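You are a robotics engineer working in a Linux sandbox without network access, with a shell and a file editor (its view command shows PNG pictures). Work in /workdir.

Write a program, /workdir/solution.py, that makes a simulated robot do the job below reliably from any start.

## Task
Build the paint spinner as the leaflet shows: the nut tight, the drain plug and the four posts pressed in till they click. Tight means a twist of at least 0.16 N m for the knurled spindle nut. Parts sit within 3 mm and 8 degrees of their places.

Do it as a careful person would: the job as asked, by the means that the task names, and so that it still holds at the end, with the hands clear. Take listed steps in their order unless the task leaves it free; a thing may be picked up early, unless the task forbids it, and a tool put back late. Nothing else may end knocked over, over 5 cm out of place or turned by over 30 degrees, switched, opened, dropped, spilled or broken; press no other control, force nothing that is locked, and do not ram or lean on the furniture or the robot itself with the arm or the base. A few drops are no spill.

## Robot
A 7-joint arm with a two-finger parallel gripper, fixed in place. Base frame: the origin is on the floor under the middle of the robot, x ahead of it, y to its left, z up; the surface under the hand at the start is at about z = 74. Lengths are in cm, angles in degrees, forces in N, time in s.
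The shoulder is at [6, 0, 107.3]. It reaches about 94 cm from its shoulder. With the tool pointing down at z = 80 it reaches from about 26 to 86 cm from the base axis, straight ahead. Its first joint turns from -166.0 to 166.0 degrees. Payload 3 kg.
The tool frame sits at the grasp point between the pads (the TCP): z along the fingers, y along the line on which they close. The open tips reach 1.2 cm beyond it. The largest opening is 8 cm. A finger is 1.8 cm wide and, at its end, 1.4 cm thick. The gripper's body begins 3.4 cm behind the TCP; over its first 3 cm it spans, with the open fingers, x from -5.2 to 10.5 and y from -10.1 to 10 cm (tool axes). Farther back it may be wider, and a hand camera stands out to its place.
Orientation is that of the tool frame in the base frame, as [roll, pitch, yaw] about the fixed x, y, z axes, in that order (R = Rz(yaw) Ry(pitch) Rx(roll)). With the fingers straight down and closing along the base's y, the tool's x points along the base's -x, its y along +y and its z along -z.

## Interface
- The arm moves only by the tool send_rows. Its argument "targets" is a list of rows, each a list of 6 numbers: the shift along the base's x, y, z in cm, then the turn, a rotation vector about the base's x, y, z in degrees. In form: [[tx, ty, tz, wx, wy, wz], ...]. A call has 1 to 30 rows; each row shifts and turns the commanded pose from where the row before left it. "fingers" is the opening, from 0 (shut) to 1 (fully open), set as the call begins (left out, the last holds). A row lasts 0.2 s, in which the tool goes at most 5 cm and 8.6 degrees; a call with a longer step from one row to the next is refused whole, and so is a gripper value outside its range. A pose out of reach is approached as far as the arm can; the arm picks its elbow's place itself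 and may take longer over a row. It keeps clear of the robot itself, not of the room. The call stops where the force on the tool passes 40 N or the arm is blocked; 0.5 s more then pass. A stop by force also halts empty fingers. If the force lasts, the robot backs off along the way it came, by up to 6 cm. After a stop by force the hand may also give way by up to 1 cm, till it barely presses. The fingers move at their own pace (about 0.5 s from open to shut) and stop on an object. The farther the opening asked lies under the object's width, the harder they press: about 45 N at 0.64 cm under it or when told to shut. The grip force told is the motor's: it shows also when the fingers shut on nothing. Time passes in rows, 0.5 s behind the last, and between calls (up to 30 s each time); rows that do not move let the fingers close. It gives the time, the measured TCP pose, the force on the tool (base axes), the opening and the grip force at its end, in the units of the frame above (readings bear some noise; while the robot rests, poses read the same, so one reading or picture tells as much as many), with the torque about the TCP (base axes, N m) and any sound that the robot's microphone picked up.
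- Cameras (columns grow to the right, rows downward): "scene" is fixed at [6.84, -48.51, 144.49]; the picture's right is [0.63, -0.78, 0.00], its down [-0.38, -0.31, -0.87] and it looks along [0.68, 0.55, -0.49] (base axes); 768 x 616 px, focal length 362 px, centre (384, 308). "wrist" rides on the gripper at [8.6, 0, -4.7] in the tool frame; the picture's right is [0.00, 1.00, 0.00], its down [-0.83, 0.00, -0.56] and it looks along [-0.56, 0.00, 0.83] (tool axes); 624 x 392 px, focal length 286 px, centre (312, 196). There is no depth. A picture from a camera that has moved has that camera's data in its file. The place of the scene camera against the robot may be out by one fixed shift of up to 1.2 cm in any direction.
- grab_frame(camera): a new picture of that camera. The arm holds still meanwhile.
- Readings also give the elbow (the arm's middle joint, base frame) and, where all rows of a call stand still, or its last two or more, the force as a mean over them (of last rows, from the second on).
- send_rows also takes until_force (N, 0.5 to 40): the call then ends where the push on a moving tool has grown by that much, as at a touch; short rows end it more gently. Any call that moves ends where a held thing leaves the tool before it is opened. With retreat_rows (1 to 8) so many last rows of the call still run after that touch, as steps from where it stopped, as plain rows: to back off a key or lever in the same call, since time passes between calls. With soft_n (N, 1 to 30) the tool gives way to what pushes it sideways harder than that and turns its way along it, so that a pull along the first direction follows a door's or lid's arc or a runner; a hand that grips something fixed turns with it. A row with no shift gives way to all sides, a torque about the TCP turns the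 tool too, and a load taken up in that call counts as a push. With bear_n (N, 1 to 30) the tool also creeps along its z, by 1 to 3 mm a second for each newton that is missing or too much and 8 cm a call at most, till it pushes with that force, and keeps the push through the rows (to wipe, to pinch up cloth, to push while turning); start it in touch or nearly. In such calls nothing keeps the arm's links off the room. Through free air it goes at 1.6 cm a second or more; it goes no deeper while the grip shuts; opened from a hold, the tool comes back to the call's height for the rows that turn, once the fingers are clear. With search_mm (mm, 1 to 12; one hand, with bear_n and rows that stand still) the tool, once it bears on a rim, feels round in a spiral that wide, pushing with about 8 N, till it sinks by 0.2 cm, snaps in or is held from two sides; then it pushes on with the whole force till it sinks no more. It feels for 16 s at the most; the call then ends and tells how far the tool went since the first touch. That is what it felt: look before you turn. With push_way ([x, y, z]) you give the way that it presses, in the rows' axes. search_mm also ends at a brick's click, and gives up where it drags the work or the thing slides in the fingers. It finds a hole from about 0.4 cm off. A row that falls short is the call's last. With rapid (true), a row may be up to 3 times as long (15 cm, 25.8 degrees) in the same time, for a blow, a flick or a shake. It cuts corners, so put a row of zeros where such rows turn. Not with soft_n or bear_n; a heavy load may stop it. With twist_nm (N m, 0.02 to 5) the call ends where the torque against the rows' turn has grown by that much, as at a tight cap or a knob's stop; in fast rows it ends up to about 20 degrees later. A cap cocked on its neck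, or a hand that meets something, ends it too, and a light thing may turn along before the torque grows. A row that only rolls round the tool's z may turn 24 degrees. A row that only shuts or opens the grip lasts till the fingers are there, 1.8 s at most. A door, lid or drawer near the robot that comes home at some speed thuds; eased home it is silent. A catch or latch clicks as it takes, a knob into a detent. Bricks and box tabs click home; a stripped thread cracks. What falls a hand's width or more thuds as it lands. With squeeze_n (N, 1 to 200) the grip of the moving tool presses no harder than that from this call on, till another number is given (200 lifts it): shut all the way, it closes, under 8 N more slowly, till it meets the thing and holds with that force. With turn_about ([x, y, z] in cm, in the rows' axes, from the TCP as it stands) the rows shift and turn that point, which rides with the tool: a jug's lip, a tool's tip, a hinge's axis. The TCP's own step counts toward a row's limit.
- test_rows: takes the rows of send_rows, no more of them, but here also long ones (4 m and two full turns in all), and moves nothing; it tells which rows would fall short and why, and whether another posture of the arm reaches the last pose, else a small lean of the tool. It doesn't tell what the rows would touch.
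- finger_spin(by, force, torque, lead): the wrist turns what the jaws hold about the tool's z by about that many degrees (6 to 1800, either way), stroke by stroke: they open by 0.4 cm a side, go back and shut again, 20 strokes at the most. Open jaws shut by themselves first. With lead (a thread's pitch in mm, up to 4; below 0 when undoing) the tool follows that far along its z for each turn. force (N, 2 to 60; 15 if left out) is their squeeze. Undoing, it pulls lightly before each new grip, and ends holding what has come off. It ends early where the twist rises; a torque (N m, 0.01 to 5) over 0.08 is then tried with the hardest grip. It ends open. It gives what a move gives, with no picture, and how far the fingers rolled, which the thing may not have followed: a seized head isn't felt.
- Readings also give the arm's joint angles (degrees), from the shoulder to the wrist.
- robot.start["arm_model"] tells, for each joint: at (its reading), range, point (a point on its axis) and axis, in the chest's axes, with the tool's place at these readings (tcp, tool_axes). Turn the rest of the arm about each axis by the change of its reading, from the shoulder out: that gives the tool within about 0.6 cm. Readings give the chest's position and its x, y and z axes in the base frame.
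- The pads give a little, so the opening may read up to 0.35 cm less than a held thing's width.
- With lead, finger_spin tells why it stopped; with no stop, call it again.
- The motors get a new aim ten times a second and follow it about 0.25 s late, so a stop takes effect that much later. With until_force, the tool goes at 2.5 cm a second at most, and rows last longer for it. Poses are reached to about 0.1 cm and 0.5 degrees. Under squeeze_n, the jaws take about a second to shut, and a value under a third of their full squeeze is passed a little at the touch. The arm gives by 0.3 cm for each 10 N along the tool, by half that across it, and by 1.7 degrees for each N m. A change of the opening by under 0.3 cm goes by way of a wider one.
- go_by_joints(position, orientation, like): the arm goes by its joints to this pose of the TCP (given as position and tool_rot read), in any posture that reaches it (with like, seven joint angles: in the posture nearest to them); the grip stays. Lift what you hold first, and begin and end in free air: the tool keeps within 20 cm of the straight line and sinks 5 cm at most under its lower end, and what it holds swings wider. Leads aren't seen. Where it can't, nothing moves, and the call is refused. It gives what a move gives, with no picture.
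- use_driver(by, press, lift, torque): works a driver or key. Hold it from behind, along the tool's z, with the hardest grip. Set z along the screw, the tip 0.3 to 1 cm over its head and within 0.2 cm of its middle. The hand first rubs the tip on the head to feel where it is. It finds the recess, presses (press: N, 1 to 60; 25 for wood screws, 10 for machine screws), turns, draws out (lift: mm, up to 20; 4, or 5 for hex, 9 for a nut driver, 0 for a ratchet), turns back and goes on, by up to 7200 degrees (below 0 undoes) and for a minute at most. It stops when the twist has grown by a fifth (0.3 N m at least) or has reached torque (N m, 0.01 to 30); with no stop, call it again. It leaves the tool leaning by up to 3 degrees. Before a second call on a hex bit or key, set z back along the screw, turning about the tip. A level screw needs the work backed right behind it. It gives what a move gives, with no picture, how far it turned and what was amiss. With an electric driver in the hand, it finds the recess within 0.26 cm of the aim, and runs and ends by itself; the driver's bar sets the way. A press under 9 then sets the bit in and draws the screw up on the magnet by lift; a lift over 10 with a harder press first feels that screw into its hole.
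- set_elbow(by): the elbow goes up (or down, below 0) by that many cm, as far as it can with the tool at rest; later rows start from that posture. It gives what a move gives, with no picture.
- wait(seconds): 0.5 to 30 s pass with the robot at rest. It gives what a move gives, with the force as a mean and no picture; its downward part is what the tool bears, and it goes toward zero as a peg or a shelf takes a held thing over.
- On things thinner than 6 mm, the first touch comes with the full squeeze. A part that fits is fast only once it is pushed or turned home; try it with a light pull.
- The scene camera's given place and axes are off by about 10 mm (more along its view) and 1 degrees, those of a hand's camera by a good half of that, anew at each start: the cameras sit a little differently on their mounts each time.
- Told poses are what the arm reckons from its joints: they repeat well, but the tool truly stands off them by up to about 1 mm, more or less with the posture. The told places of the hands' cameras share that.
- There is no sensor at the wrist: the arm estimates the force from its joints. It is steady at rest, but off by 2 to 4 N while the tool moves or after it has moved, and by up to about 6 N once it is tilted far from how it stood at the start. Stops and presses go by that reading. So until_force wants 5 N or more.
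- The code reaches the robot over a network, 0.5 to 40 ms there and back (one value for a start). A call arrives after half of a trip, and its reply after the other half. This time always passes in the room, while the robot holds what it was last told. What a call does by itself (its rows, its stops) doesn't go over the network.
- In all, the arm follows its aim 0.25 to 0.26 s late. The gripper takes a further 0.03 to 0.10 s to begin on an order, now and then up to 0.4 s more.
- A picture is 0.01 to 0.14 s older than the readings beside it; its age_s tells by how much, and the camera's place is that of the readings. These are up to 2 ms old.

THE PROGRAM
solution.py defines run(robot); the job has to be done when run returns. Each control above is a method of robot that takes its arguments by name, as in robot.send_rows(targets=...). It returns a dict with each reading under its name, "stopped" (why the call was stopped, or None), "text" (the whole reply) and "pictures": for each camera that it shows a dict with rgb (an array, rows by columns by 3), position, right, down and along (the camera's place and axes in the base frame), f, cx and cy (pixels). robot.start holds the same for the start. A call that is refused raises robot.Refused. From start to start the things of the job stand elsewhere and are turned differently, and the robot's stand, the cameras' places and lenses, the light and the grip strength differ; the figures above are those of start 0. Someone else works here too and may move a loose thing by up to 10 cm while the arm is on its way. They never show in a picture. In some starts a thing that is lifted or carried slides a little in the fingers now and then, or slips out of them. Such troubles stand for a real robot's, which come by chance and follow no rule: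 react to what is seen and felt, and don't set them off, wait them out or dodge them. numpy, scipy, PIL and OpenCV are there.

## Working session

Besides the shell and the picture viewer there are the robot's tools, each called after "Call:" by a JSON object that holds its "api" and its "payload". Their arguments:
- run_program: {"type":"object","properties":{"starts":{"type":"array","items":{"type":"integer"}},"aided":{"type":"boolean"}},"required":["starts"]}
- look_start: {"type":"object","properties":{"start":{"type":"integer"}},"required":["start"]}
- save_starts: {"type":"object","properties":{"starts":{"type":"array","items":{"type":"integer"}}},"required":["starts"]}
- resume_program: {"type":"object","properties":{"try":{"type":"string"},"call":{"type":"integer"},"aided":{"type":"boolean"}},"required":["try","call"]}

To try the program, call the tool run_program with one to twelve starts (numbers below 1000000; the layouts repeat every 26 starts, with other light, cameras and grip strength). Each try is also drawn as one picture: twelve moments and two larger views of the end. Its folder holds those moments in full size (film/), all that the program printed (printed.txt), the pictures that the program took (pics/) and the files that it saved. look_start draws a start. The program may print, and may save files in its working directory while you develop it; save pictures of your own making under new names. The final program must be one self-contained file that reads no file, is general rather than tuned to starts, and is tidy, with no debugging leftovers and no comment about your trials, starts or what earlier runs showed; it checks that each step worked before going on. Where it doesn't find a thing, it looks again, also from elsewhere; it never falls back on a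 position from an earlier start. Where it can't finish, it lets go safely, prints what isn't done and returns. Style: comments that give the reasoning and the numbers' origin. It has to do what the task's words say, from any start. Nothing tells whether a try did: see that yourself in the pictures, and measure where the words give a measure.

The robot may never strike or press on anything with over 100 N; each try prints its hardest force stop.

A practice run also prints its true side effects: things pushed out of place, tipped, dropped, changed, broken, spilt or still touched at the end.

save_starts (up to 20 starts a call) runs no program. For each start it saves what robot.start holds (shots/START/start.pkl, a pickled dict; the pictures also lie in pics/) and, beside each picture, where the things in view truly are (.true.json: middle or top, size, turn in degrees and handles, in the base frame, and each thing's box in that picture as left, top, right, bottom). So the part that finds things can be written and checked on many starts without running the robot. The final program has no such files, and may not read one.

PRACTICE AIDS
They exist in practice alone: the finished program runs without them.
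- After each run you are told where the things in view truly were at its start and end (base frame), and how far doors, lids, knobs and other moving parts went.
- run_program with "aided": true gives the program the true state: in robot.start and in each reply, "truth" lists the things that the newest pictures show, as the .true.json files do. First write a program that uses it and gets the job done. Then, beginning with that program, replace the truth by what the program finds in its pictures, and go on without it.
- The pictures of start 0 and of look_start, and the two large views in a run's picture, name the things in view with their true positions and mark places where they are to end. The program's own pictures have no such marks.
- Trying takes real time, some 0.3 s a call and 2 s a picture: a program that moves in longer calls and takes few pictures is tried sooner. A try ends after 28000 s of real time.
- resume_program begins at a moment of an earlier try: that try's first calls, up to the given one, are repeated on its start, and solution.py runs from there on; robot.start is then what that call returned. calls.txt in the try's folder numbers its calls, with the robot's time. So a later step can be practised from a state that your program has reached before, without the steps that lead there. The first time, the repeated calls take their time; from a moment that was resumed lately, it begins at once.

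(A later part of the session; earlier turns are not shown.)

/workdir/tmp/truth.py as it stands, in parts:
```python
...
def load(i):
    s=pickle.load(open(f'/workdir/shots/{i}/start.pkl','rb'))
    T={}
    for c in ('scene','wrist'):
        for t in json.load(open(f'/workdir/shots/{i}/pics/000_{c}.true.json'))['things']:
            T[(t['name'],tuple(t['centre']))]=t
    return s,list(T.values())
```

```bash
cd /workdir; ls runs/004_start2; python - <<'E'
import pickle,cv2,numpy as np
L=pickle.load(open('runs/004_start2/log.pkl','rb'))
ims=[]
for i,l in enumerate(L):
    im=cv2.cvtColor(np.array(l['cam']['rgb']),cv2.COLOR_RGB2BGR)[::-1,::-1].copy()
    cv2.putText(im,f"{i} {l['tag']}",(3,380),0,0.5,(0,255,0),1); ims.append(im)
print(len(ims))
while len(ims)%3: ims.append(ims[0]*0)
cv2.imwrite('tmp/a.png',np.vstack([np.hstack(ims[i:i+3]) for i in range(0,15,3)]))
cv2.imwrite('tmp/b.png',np.vstack([np.hstack(ims[i:i+3]) for i in range(15,30,3)]))
cv2.imwrite('tmp/c.png',np.vstack([np.hstack(ims[i:i+3]) for i in range(30,len(ims),3)]))
E
```

```text
calls.txt
film
film.png
log.pkl
pics
printed.txt
solution.py
40
```

View /workdir/tmp/a.png

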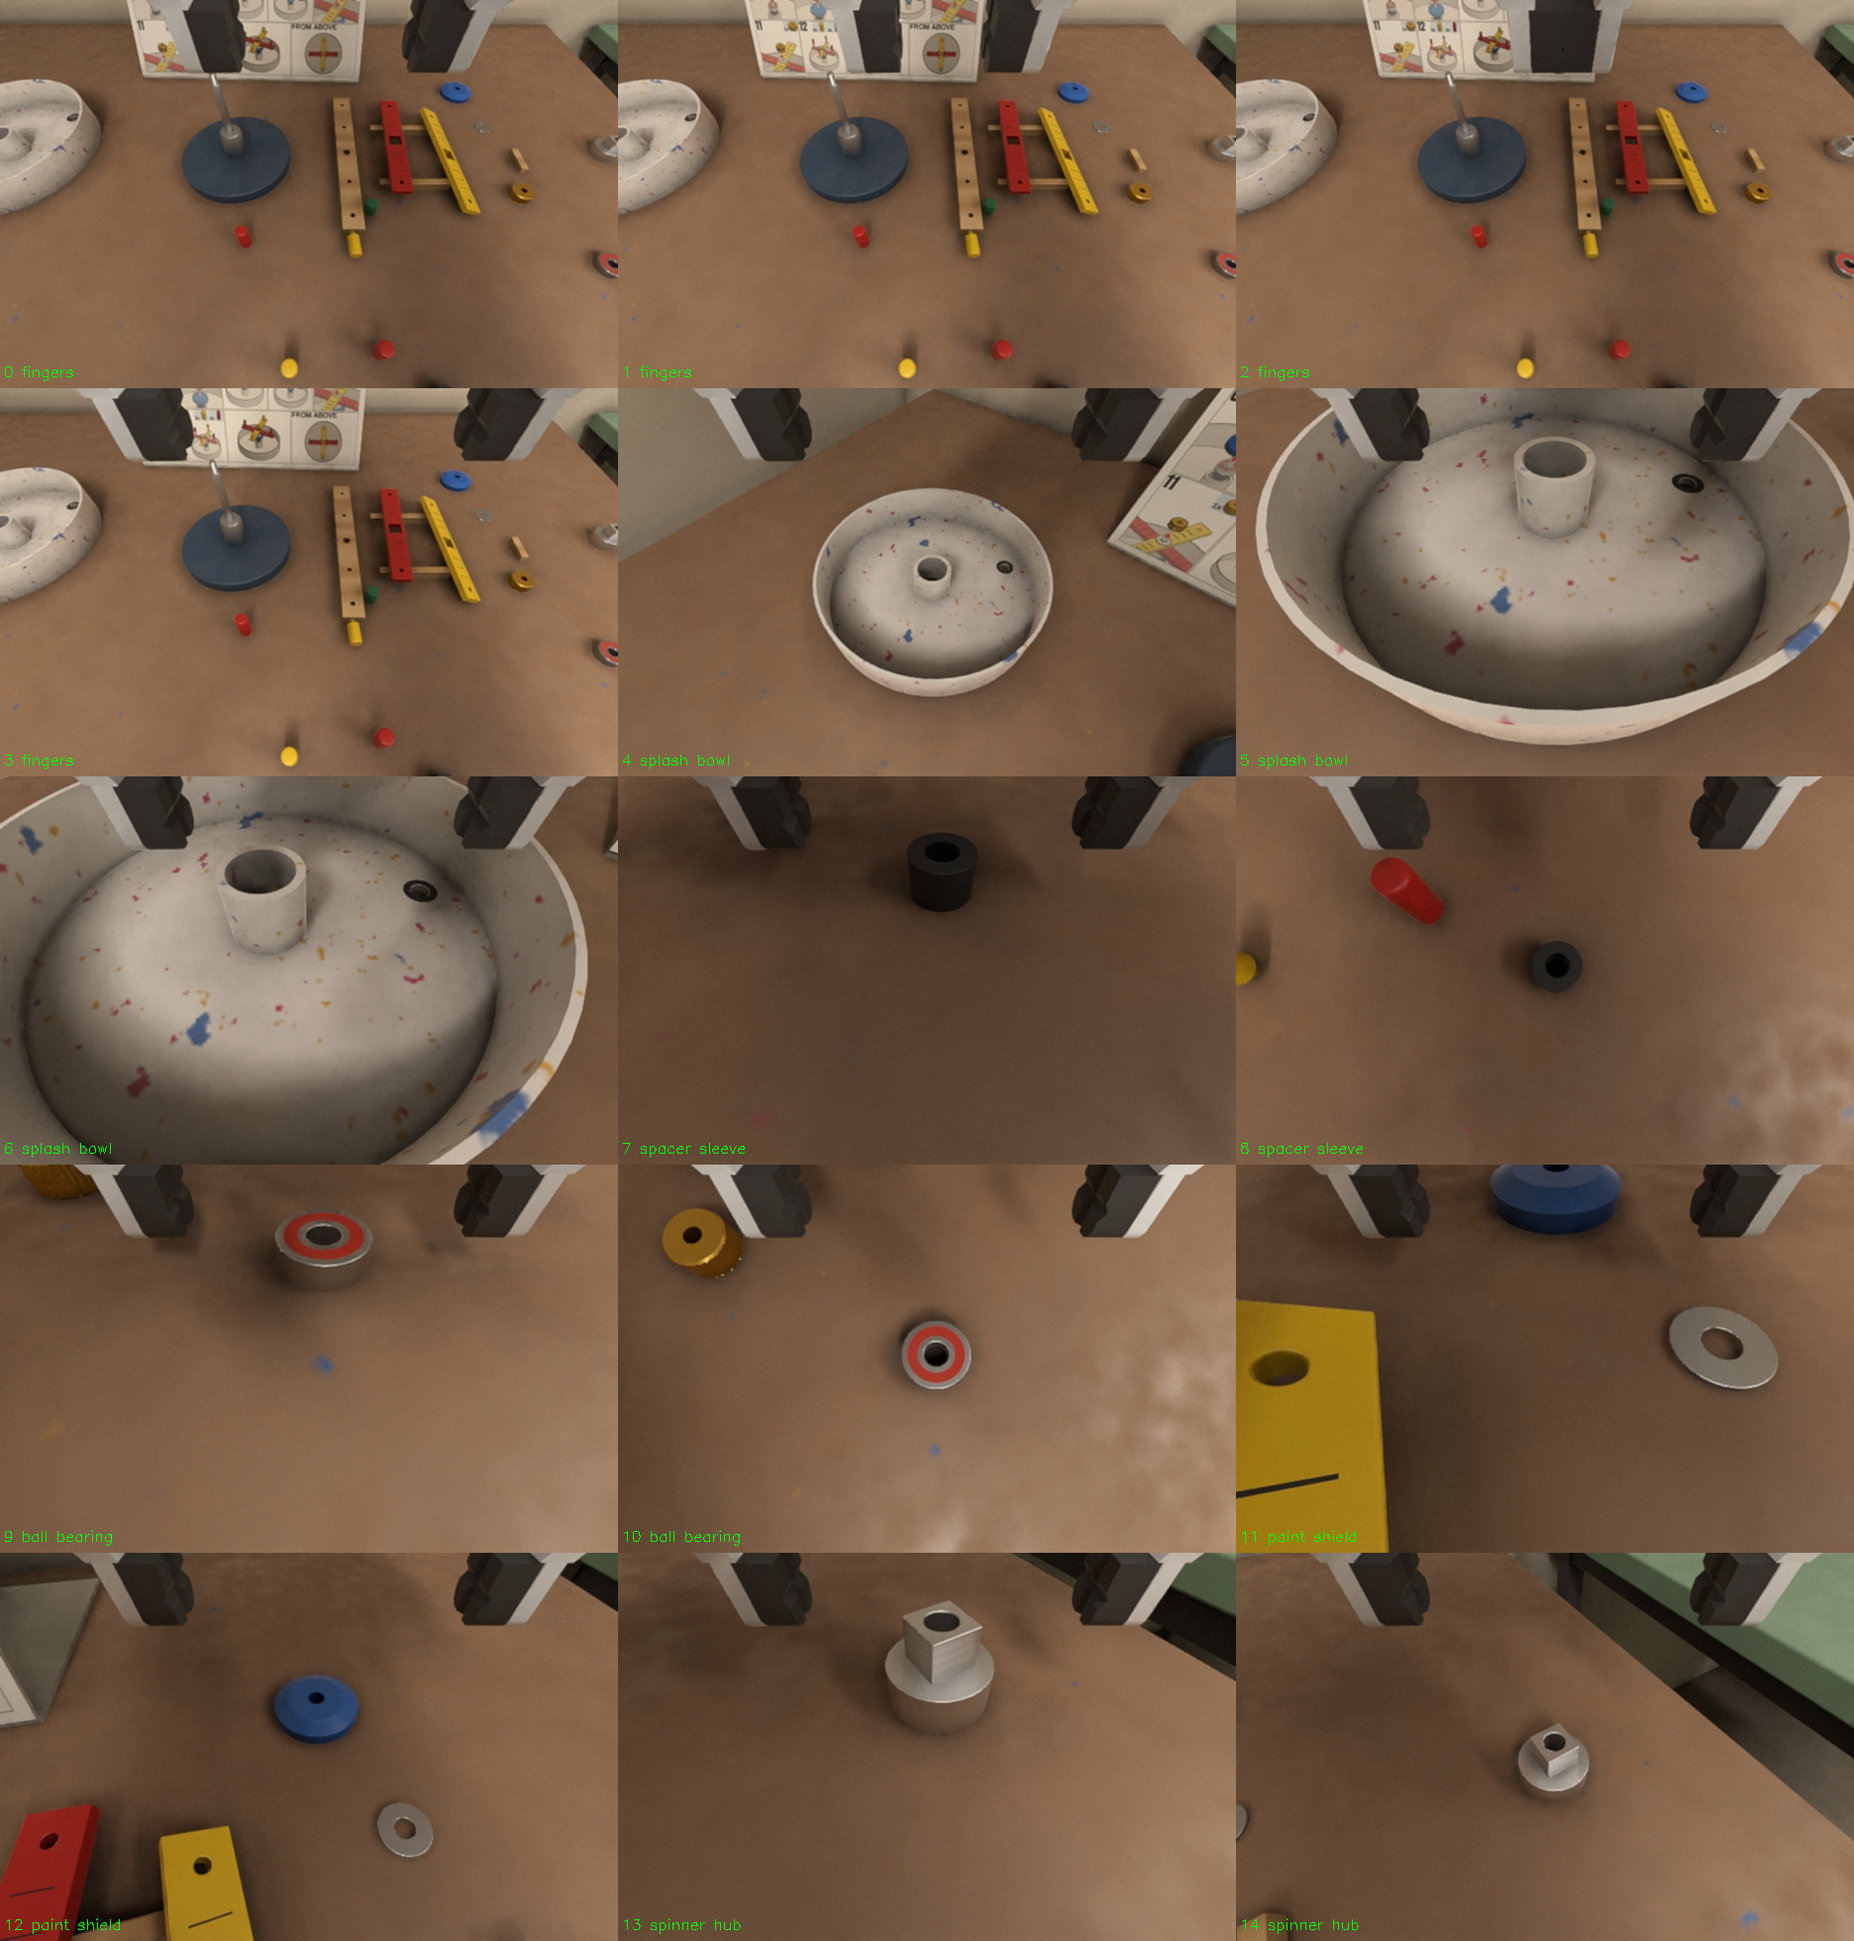

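View /workdir/tmp/b.png

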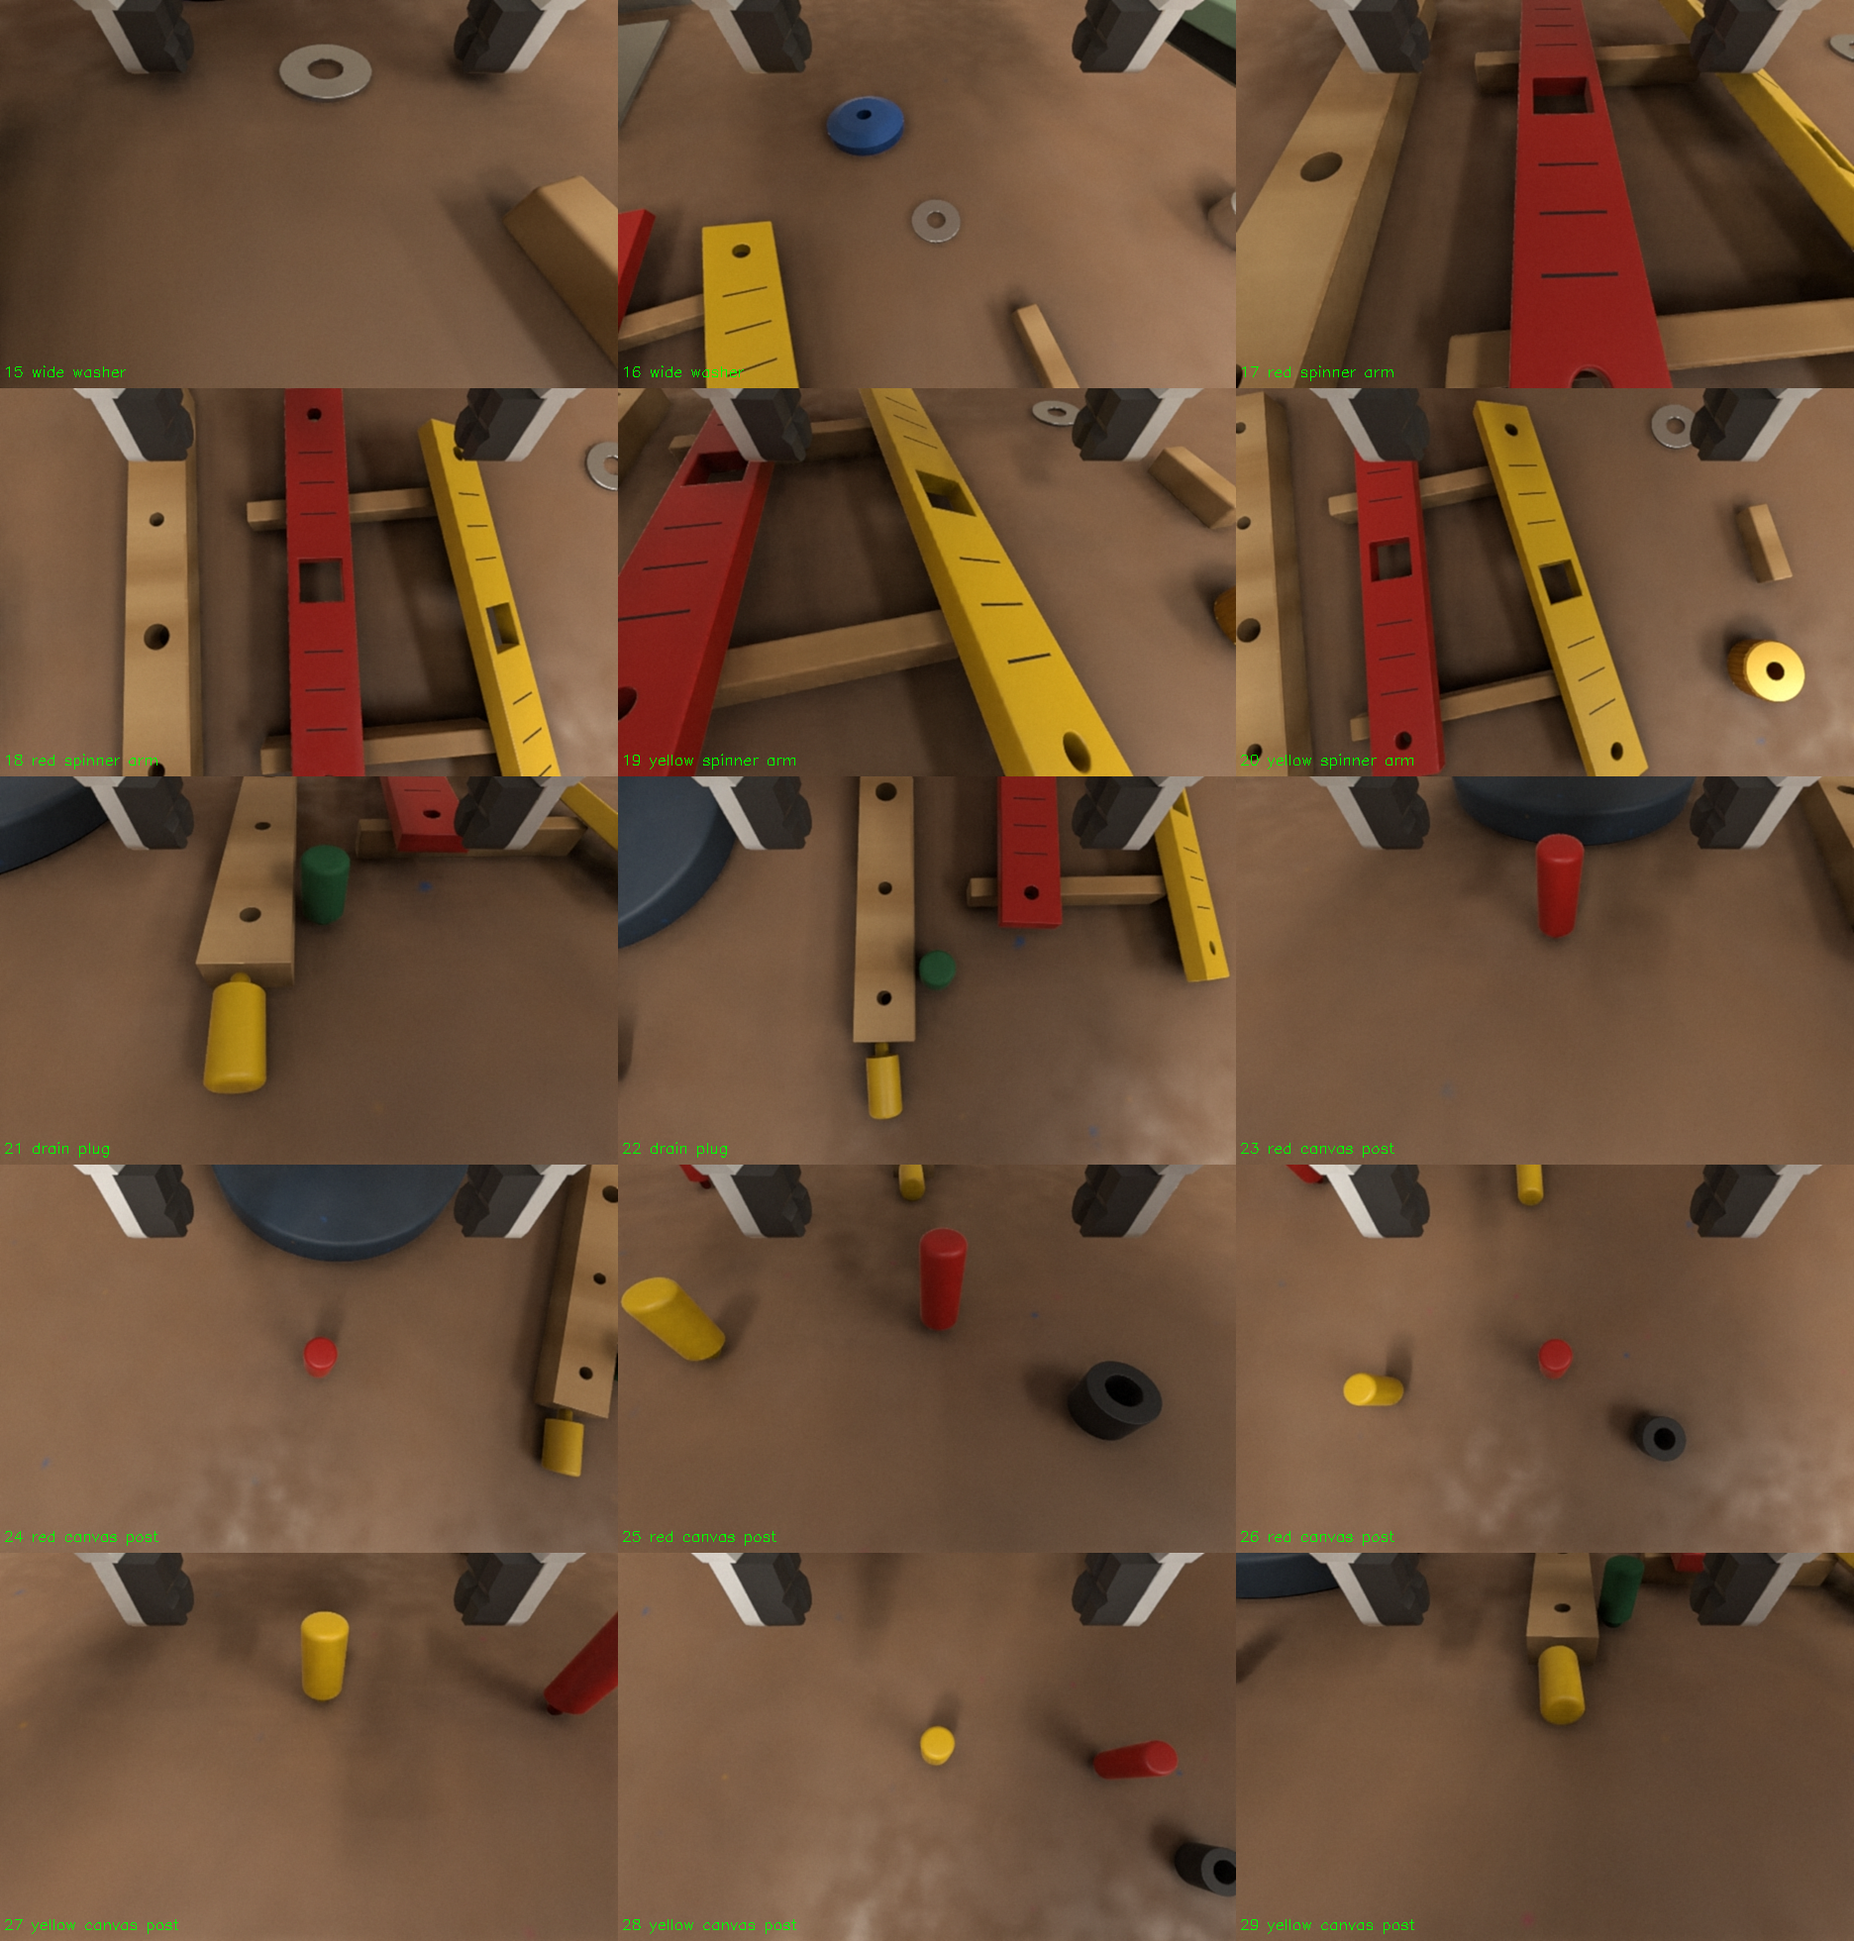

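View /workdir/tmp/c.png

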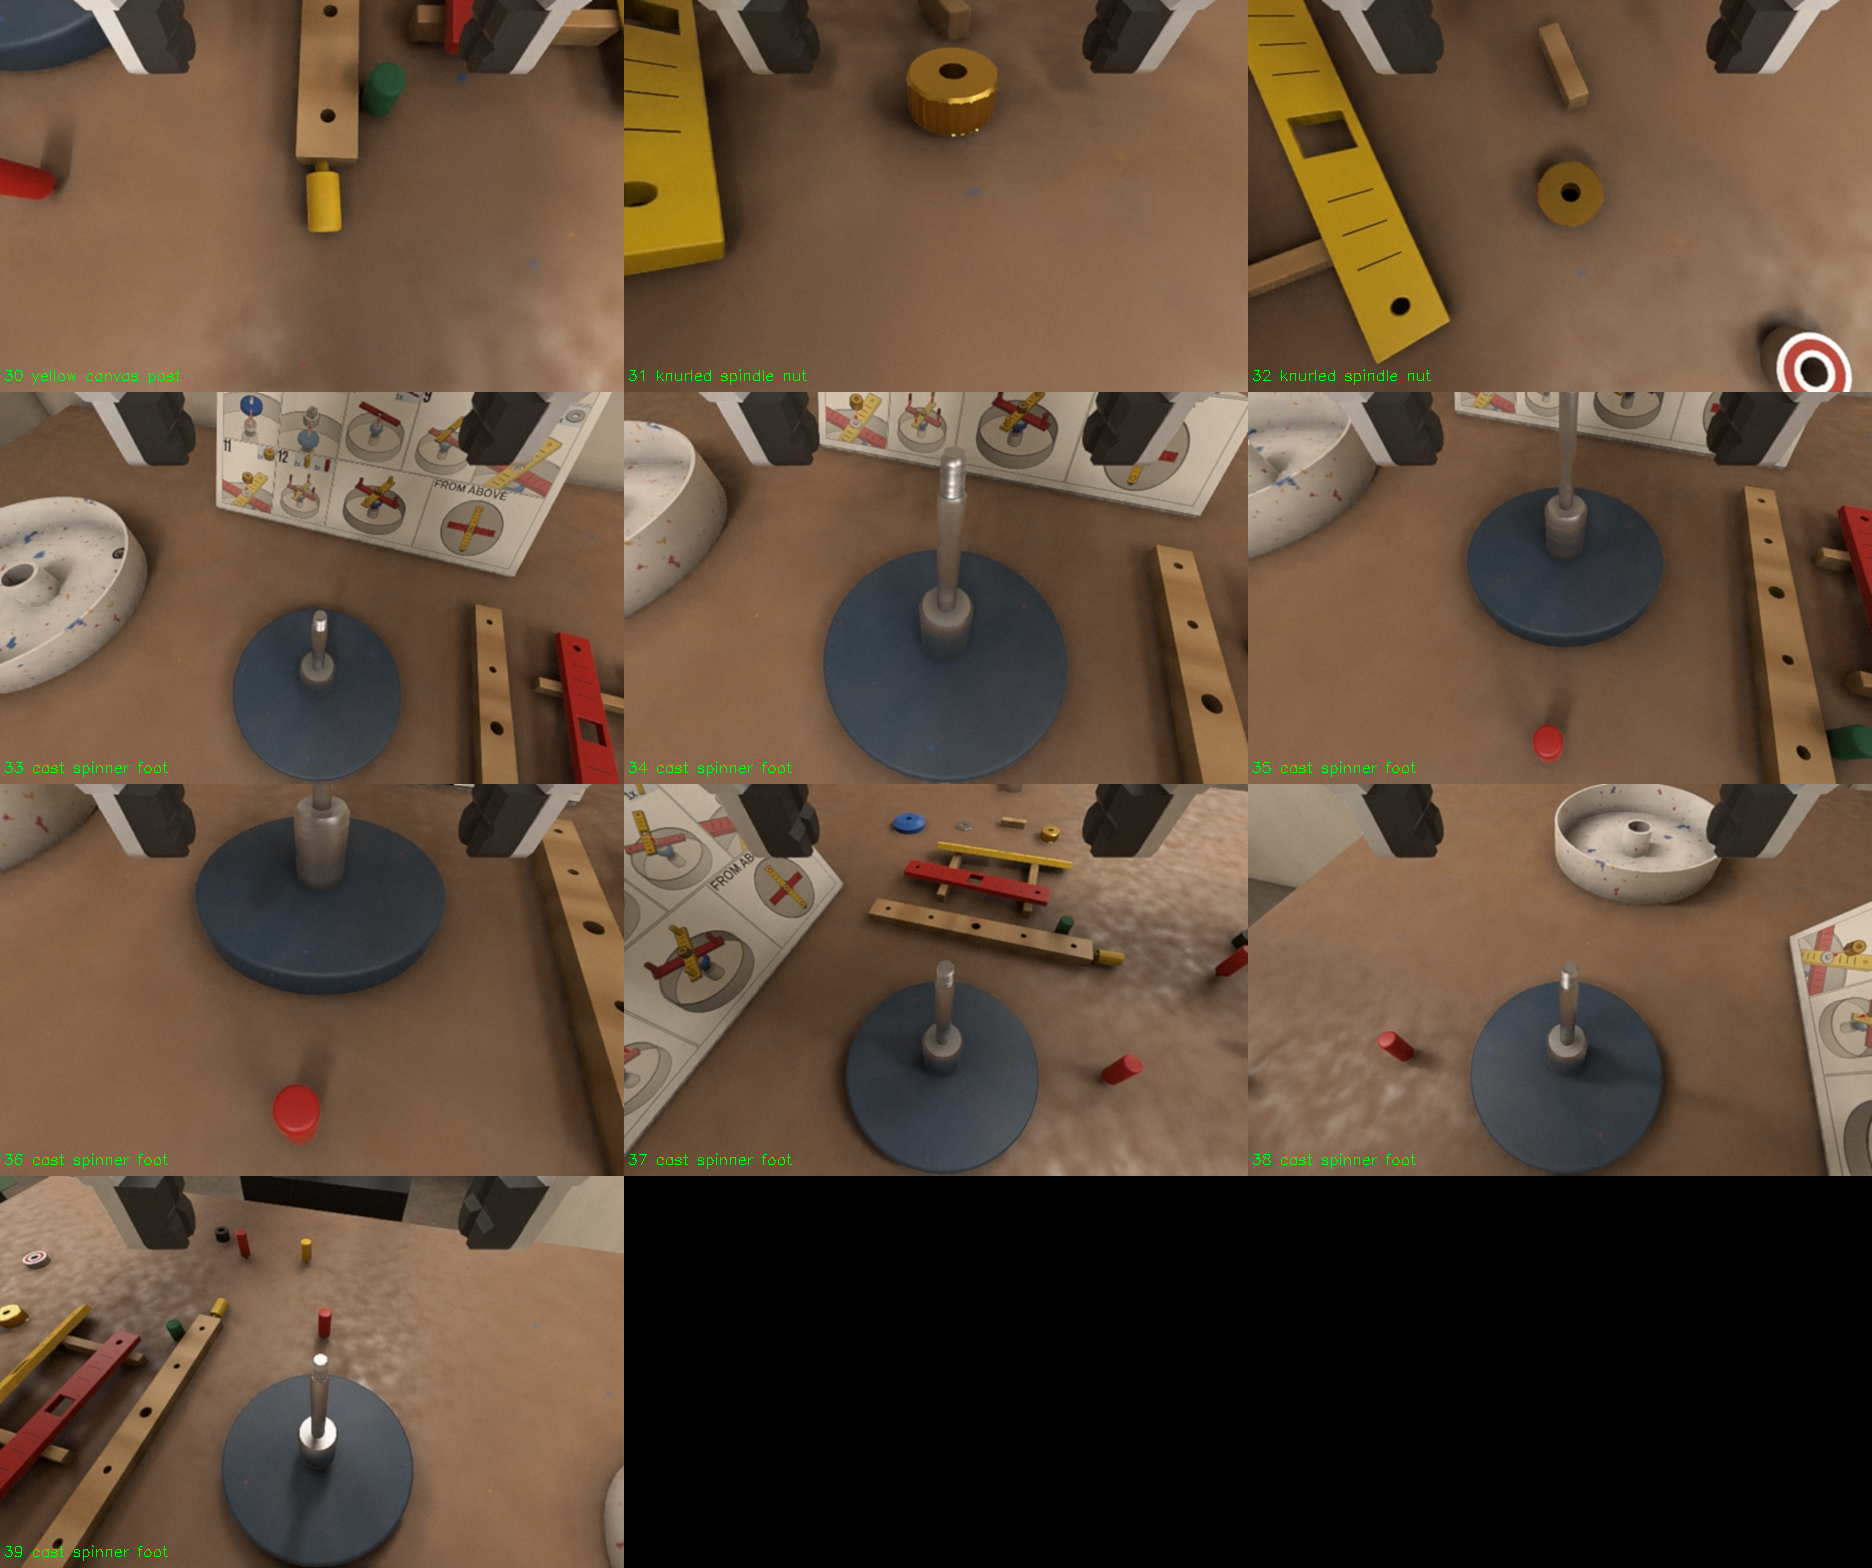

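```bash
cd /workdir; python - <<'E'
import pickle,cv2,numpy as np
from scipy.spatial.transform import Rotation as Ro
np.set_printoptions(precision=4,suppress=True,linewidth=160)
L=pickle.load(open('runs/004_start2/log.pkl','rb'))
A=[]
for i,l in enumerate(L):
    o=l['o'];c=l['cam'];R=Ro.from_euler('xyz',o['tool_rot'],degrees=True).as_matrix()
    if i<6: print(o['position'],o['tool_rot'],c['position'],c['right'],c['along'],o['grip_width'],o['force'],o['torque'],o['finger_force'])
    A.append(np.r_[R.T@(c['position']-o['position']),R.T@c['along'],R.T@c['right']])
print(np.mean(A,0),np.std(A,0))
def crop(i,x0,y0,w,h,s):
    im=cv2.cvtColor(np.array(L[i]['cam']['rgb']),cv2.COLOR_RGB2BGR)[::-1,::-1]
    im=(255*(im/255.)**0.7).astype(np.uint8)
    return cv2.resize(im[y0:y0+h,x0:x0+w],None,fx=s,fy=s,interpolation=cv2.INTER_CUBIC)
cv2.imwrite('tmp/a.png',np.vstack([np.hstack([crop(34,290,40,80,100,5),crop(10,60,0,160,100,5),crop(6,385,70,80,100,5)]),np.hstack([crop(30,285,145,80,100,5),crop(2,250,0,160,100,5),crop(27,540,90,80,100,5)])]))
E
```

```text
[48.05, 6.68, 103.8] [180.0, 0.0, 180.0] [ 39.45   6.68 108.52] [ 0.0008  1.     -0.0008] [ 0.5621 -0.0012 -0.8271] 4.79 [0.4, -0.7, 0.9] [0.03, 0.08, 0.0] 0.0
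[48.05, 6.68, 103.8] [180.0, 0.0, 180.0] [ 39.45   6.68 108.51] [ 0.0008  1.     -0.0008] [ 0.5621 -0.0012 -0.8271] 2.41 [0.5, -0.4, 0.9] [-0.02, 0.08, -0.01] 0.0
[48.05, 6.67, 103.8] [180.0, 0.0, 180.0] [ 39.45   6.68 108.51] [ 0.0008  1.     -0.0008] [ 0.5621 -0.0012 -0.8271] 0.0 [0.7, -1.0, 0.8] [0.04, 0.11, 0.0] 28.3
[48.05, 6.68, 103.8] [180.0, 0.0, 180.0] [ 39.45   6.68 108.52] [ 0.0008  1.     -0.0008] [ 0.5621 -0.0012 -0.8271] 7.99 [0.7, -1.2, 1.2] [0.07, 0.11, -0.02] 0.0
[62.73, 46.46, 98.47] [179.9, -0.1, -140.7] [ 56.09  40.98 103.19] [-0.6339  0.7734  0.0021] [ 0.432   0.3563 -0.8286] 7.99 [0.1, -1.2, 0.2] [0.01, 0.07, 0.02] 0.1
[66.66, 49.63, 82.54] [-179.8, 0.3, -140.7] [59.98 44.16 87.23] [-0.6339  0.7734 -0.0036] [ 0.4397  0.3566 -0.8244] 7.99 [0.4, -0.8, 0.8] [0.01, 0.02, 0.04] 0.0
[ 8.5794 -0.0275 -4.7025 -0.5622 -0.0002  0.827  -0.      1.      0.0002] [0.021  0.0256 0.0191 0.0005 0.0006 0.0004 0.0006 0.     0.0005]
```

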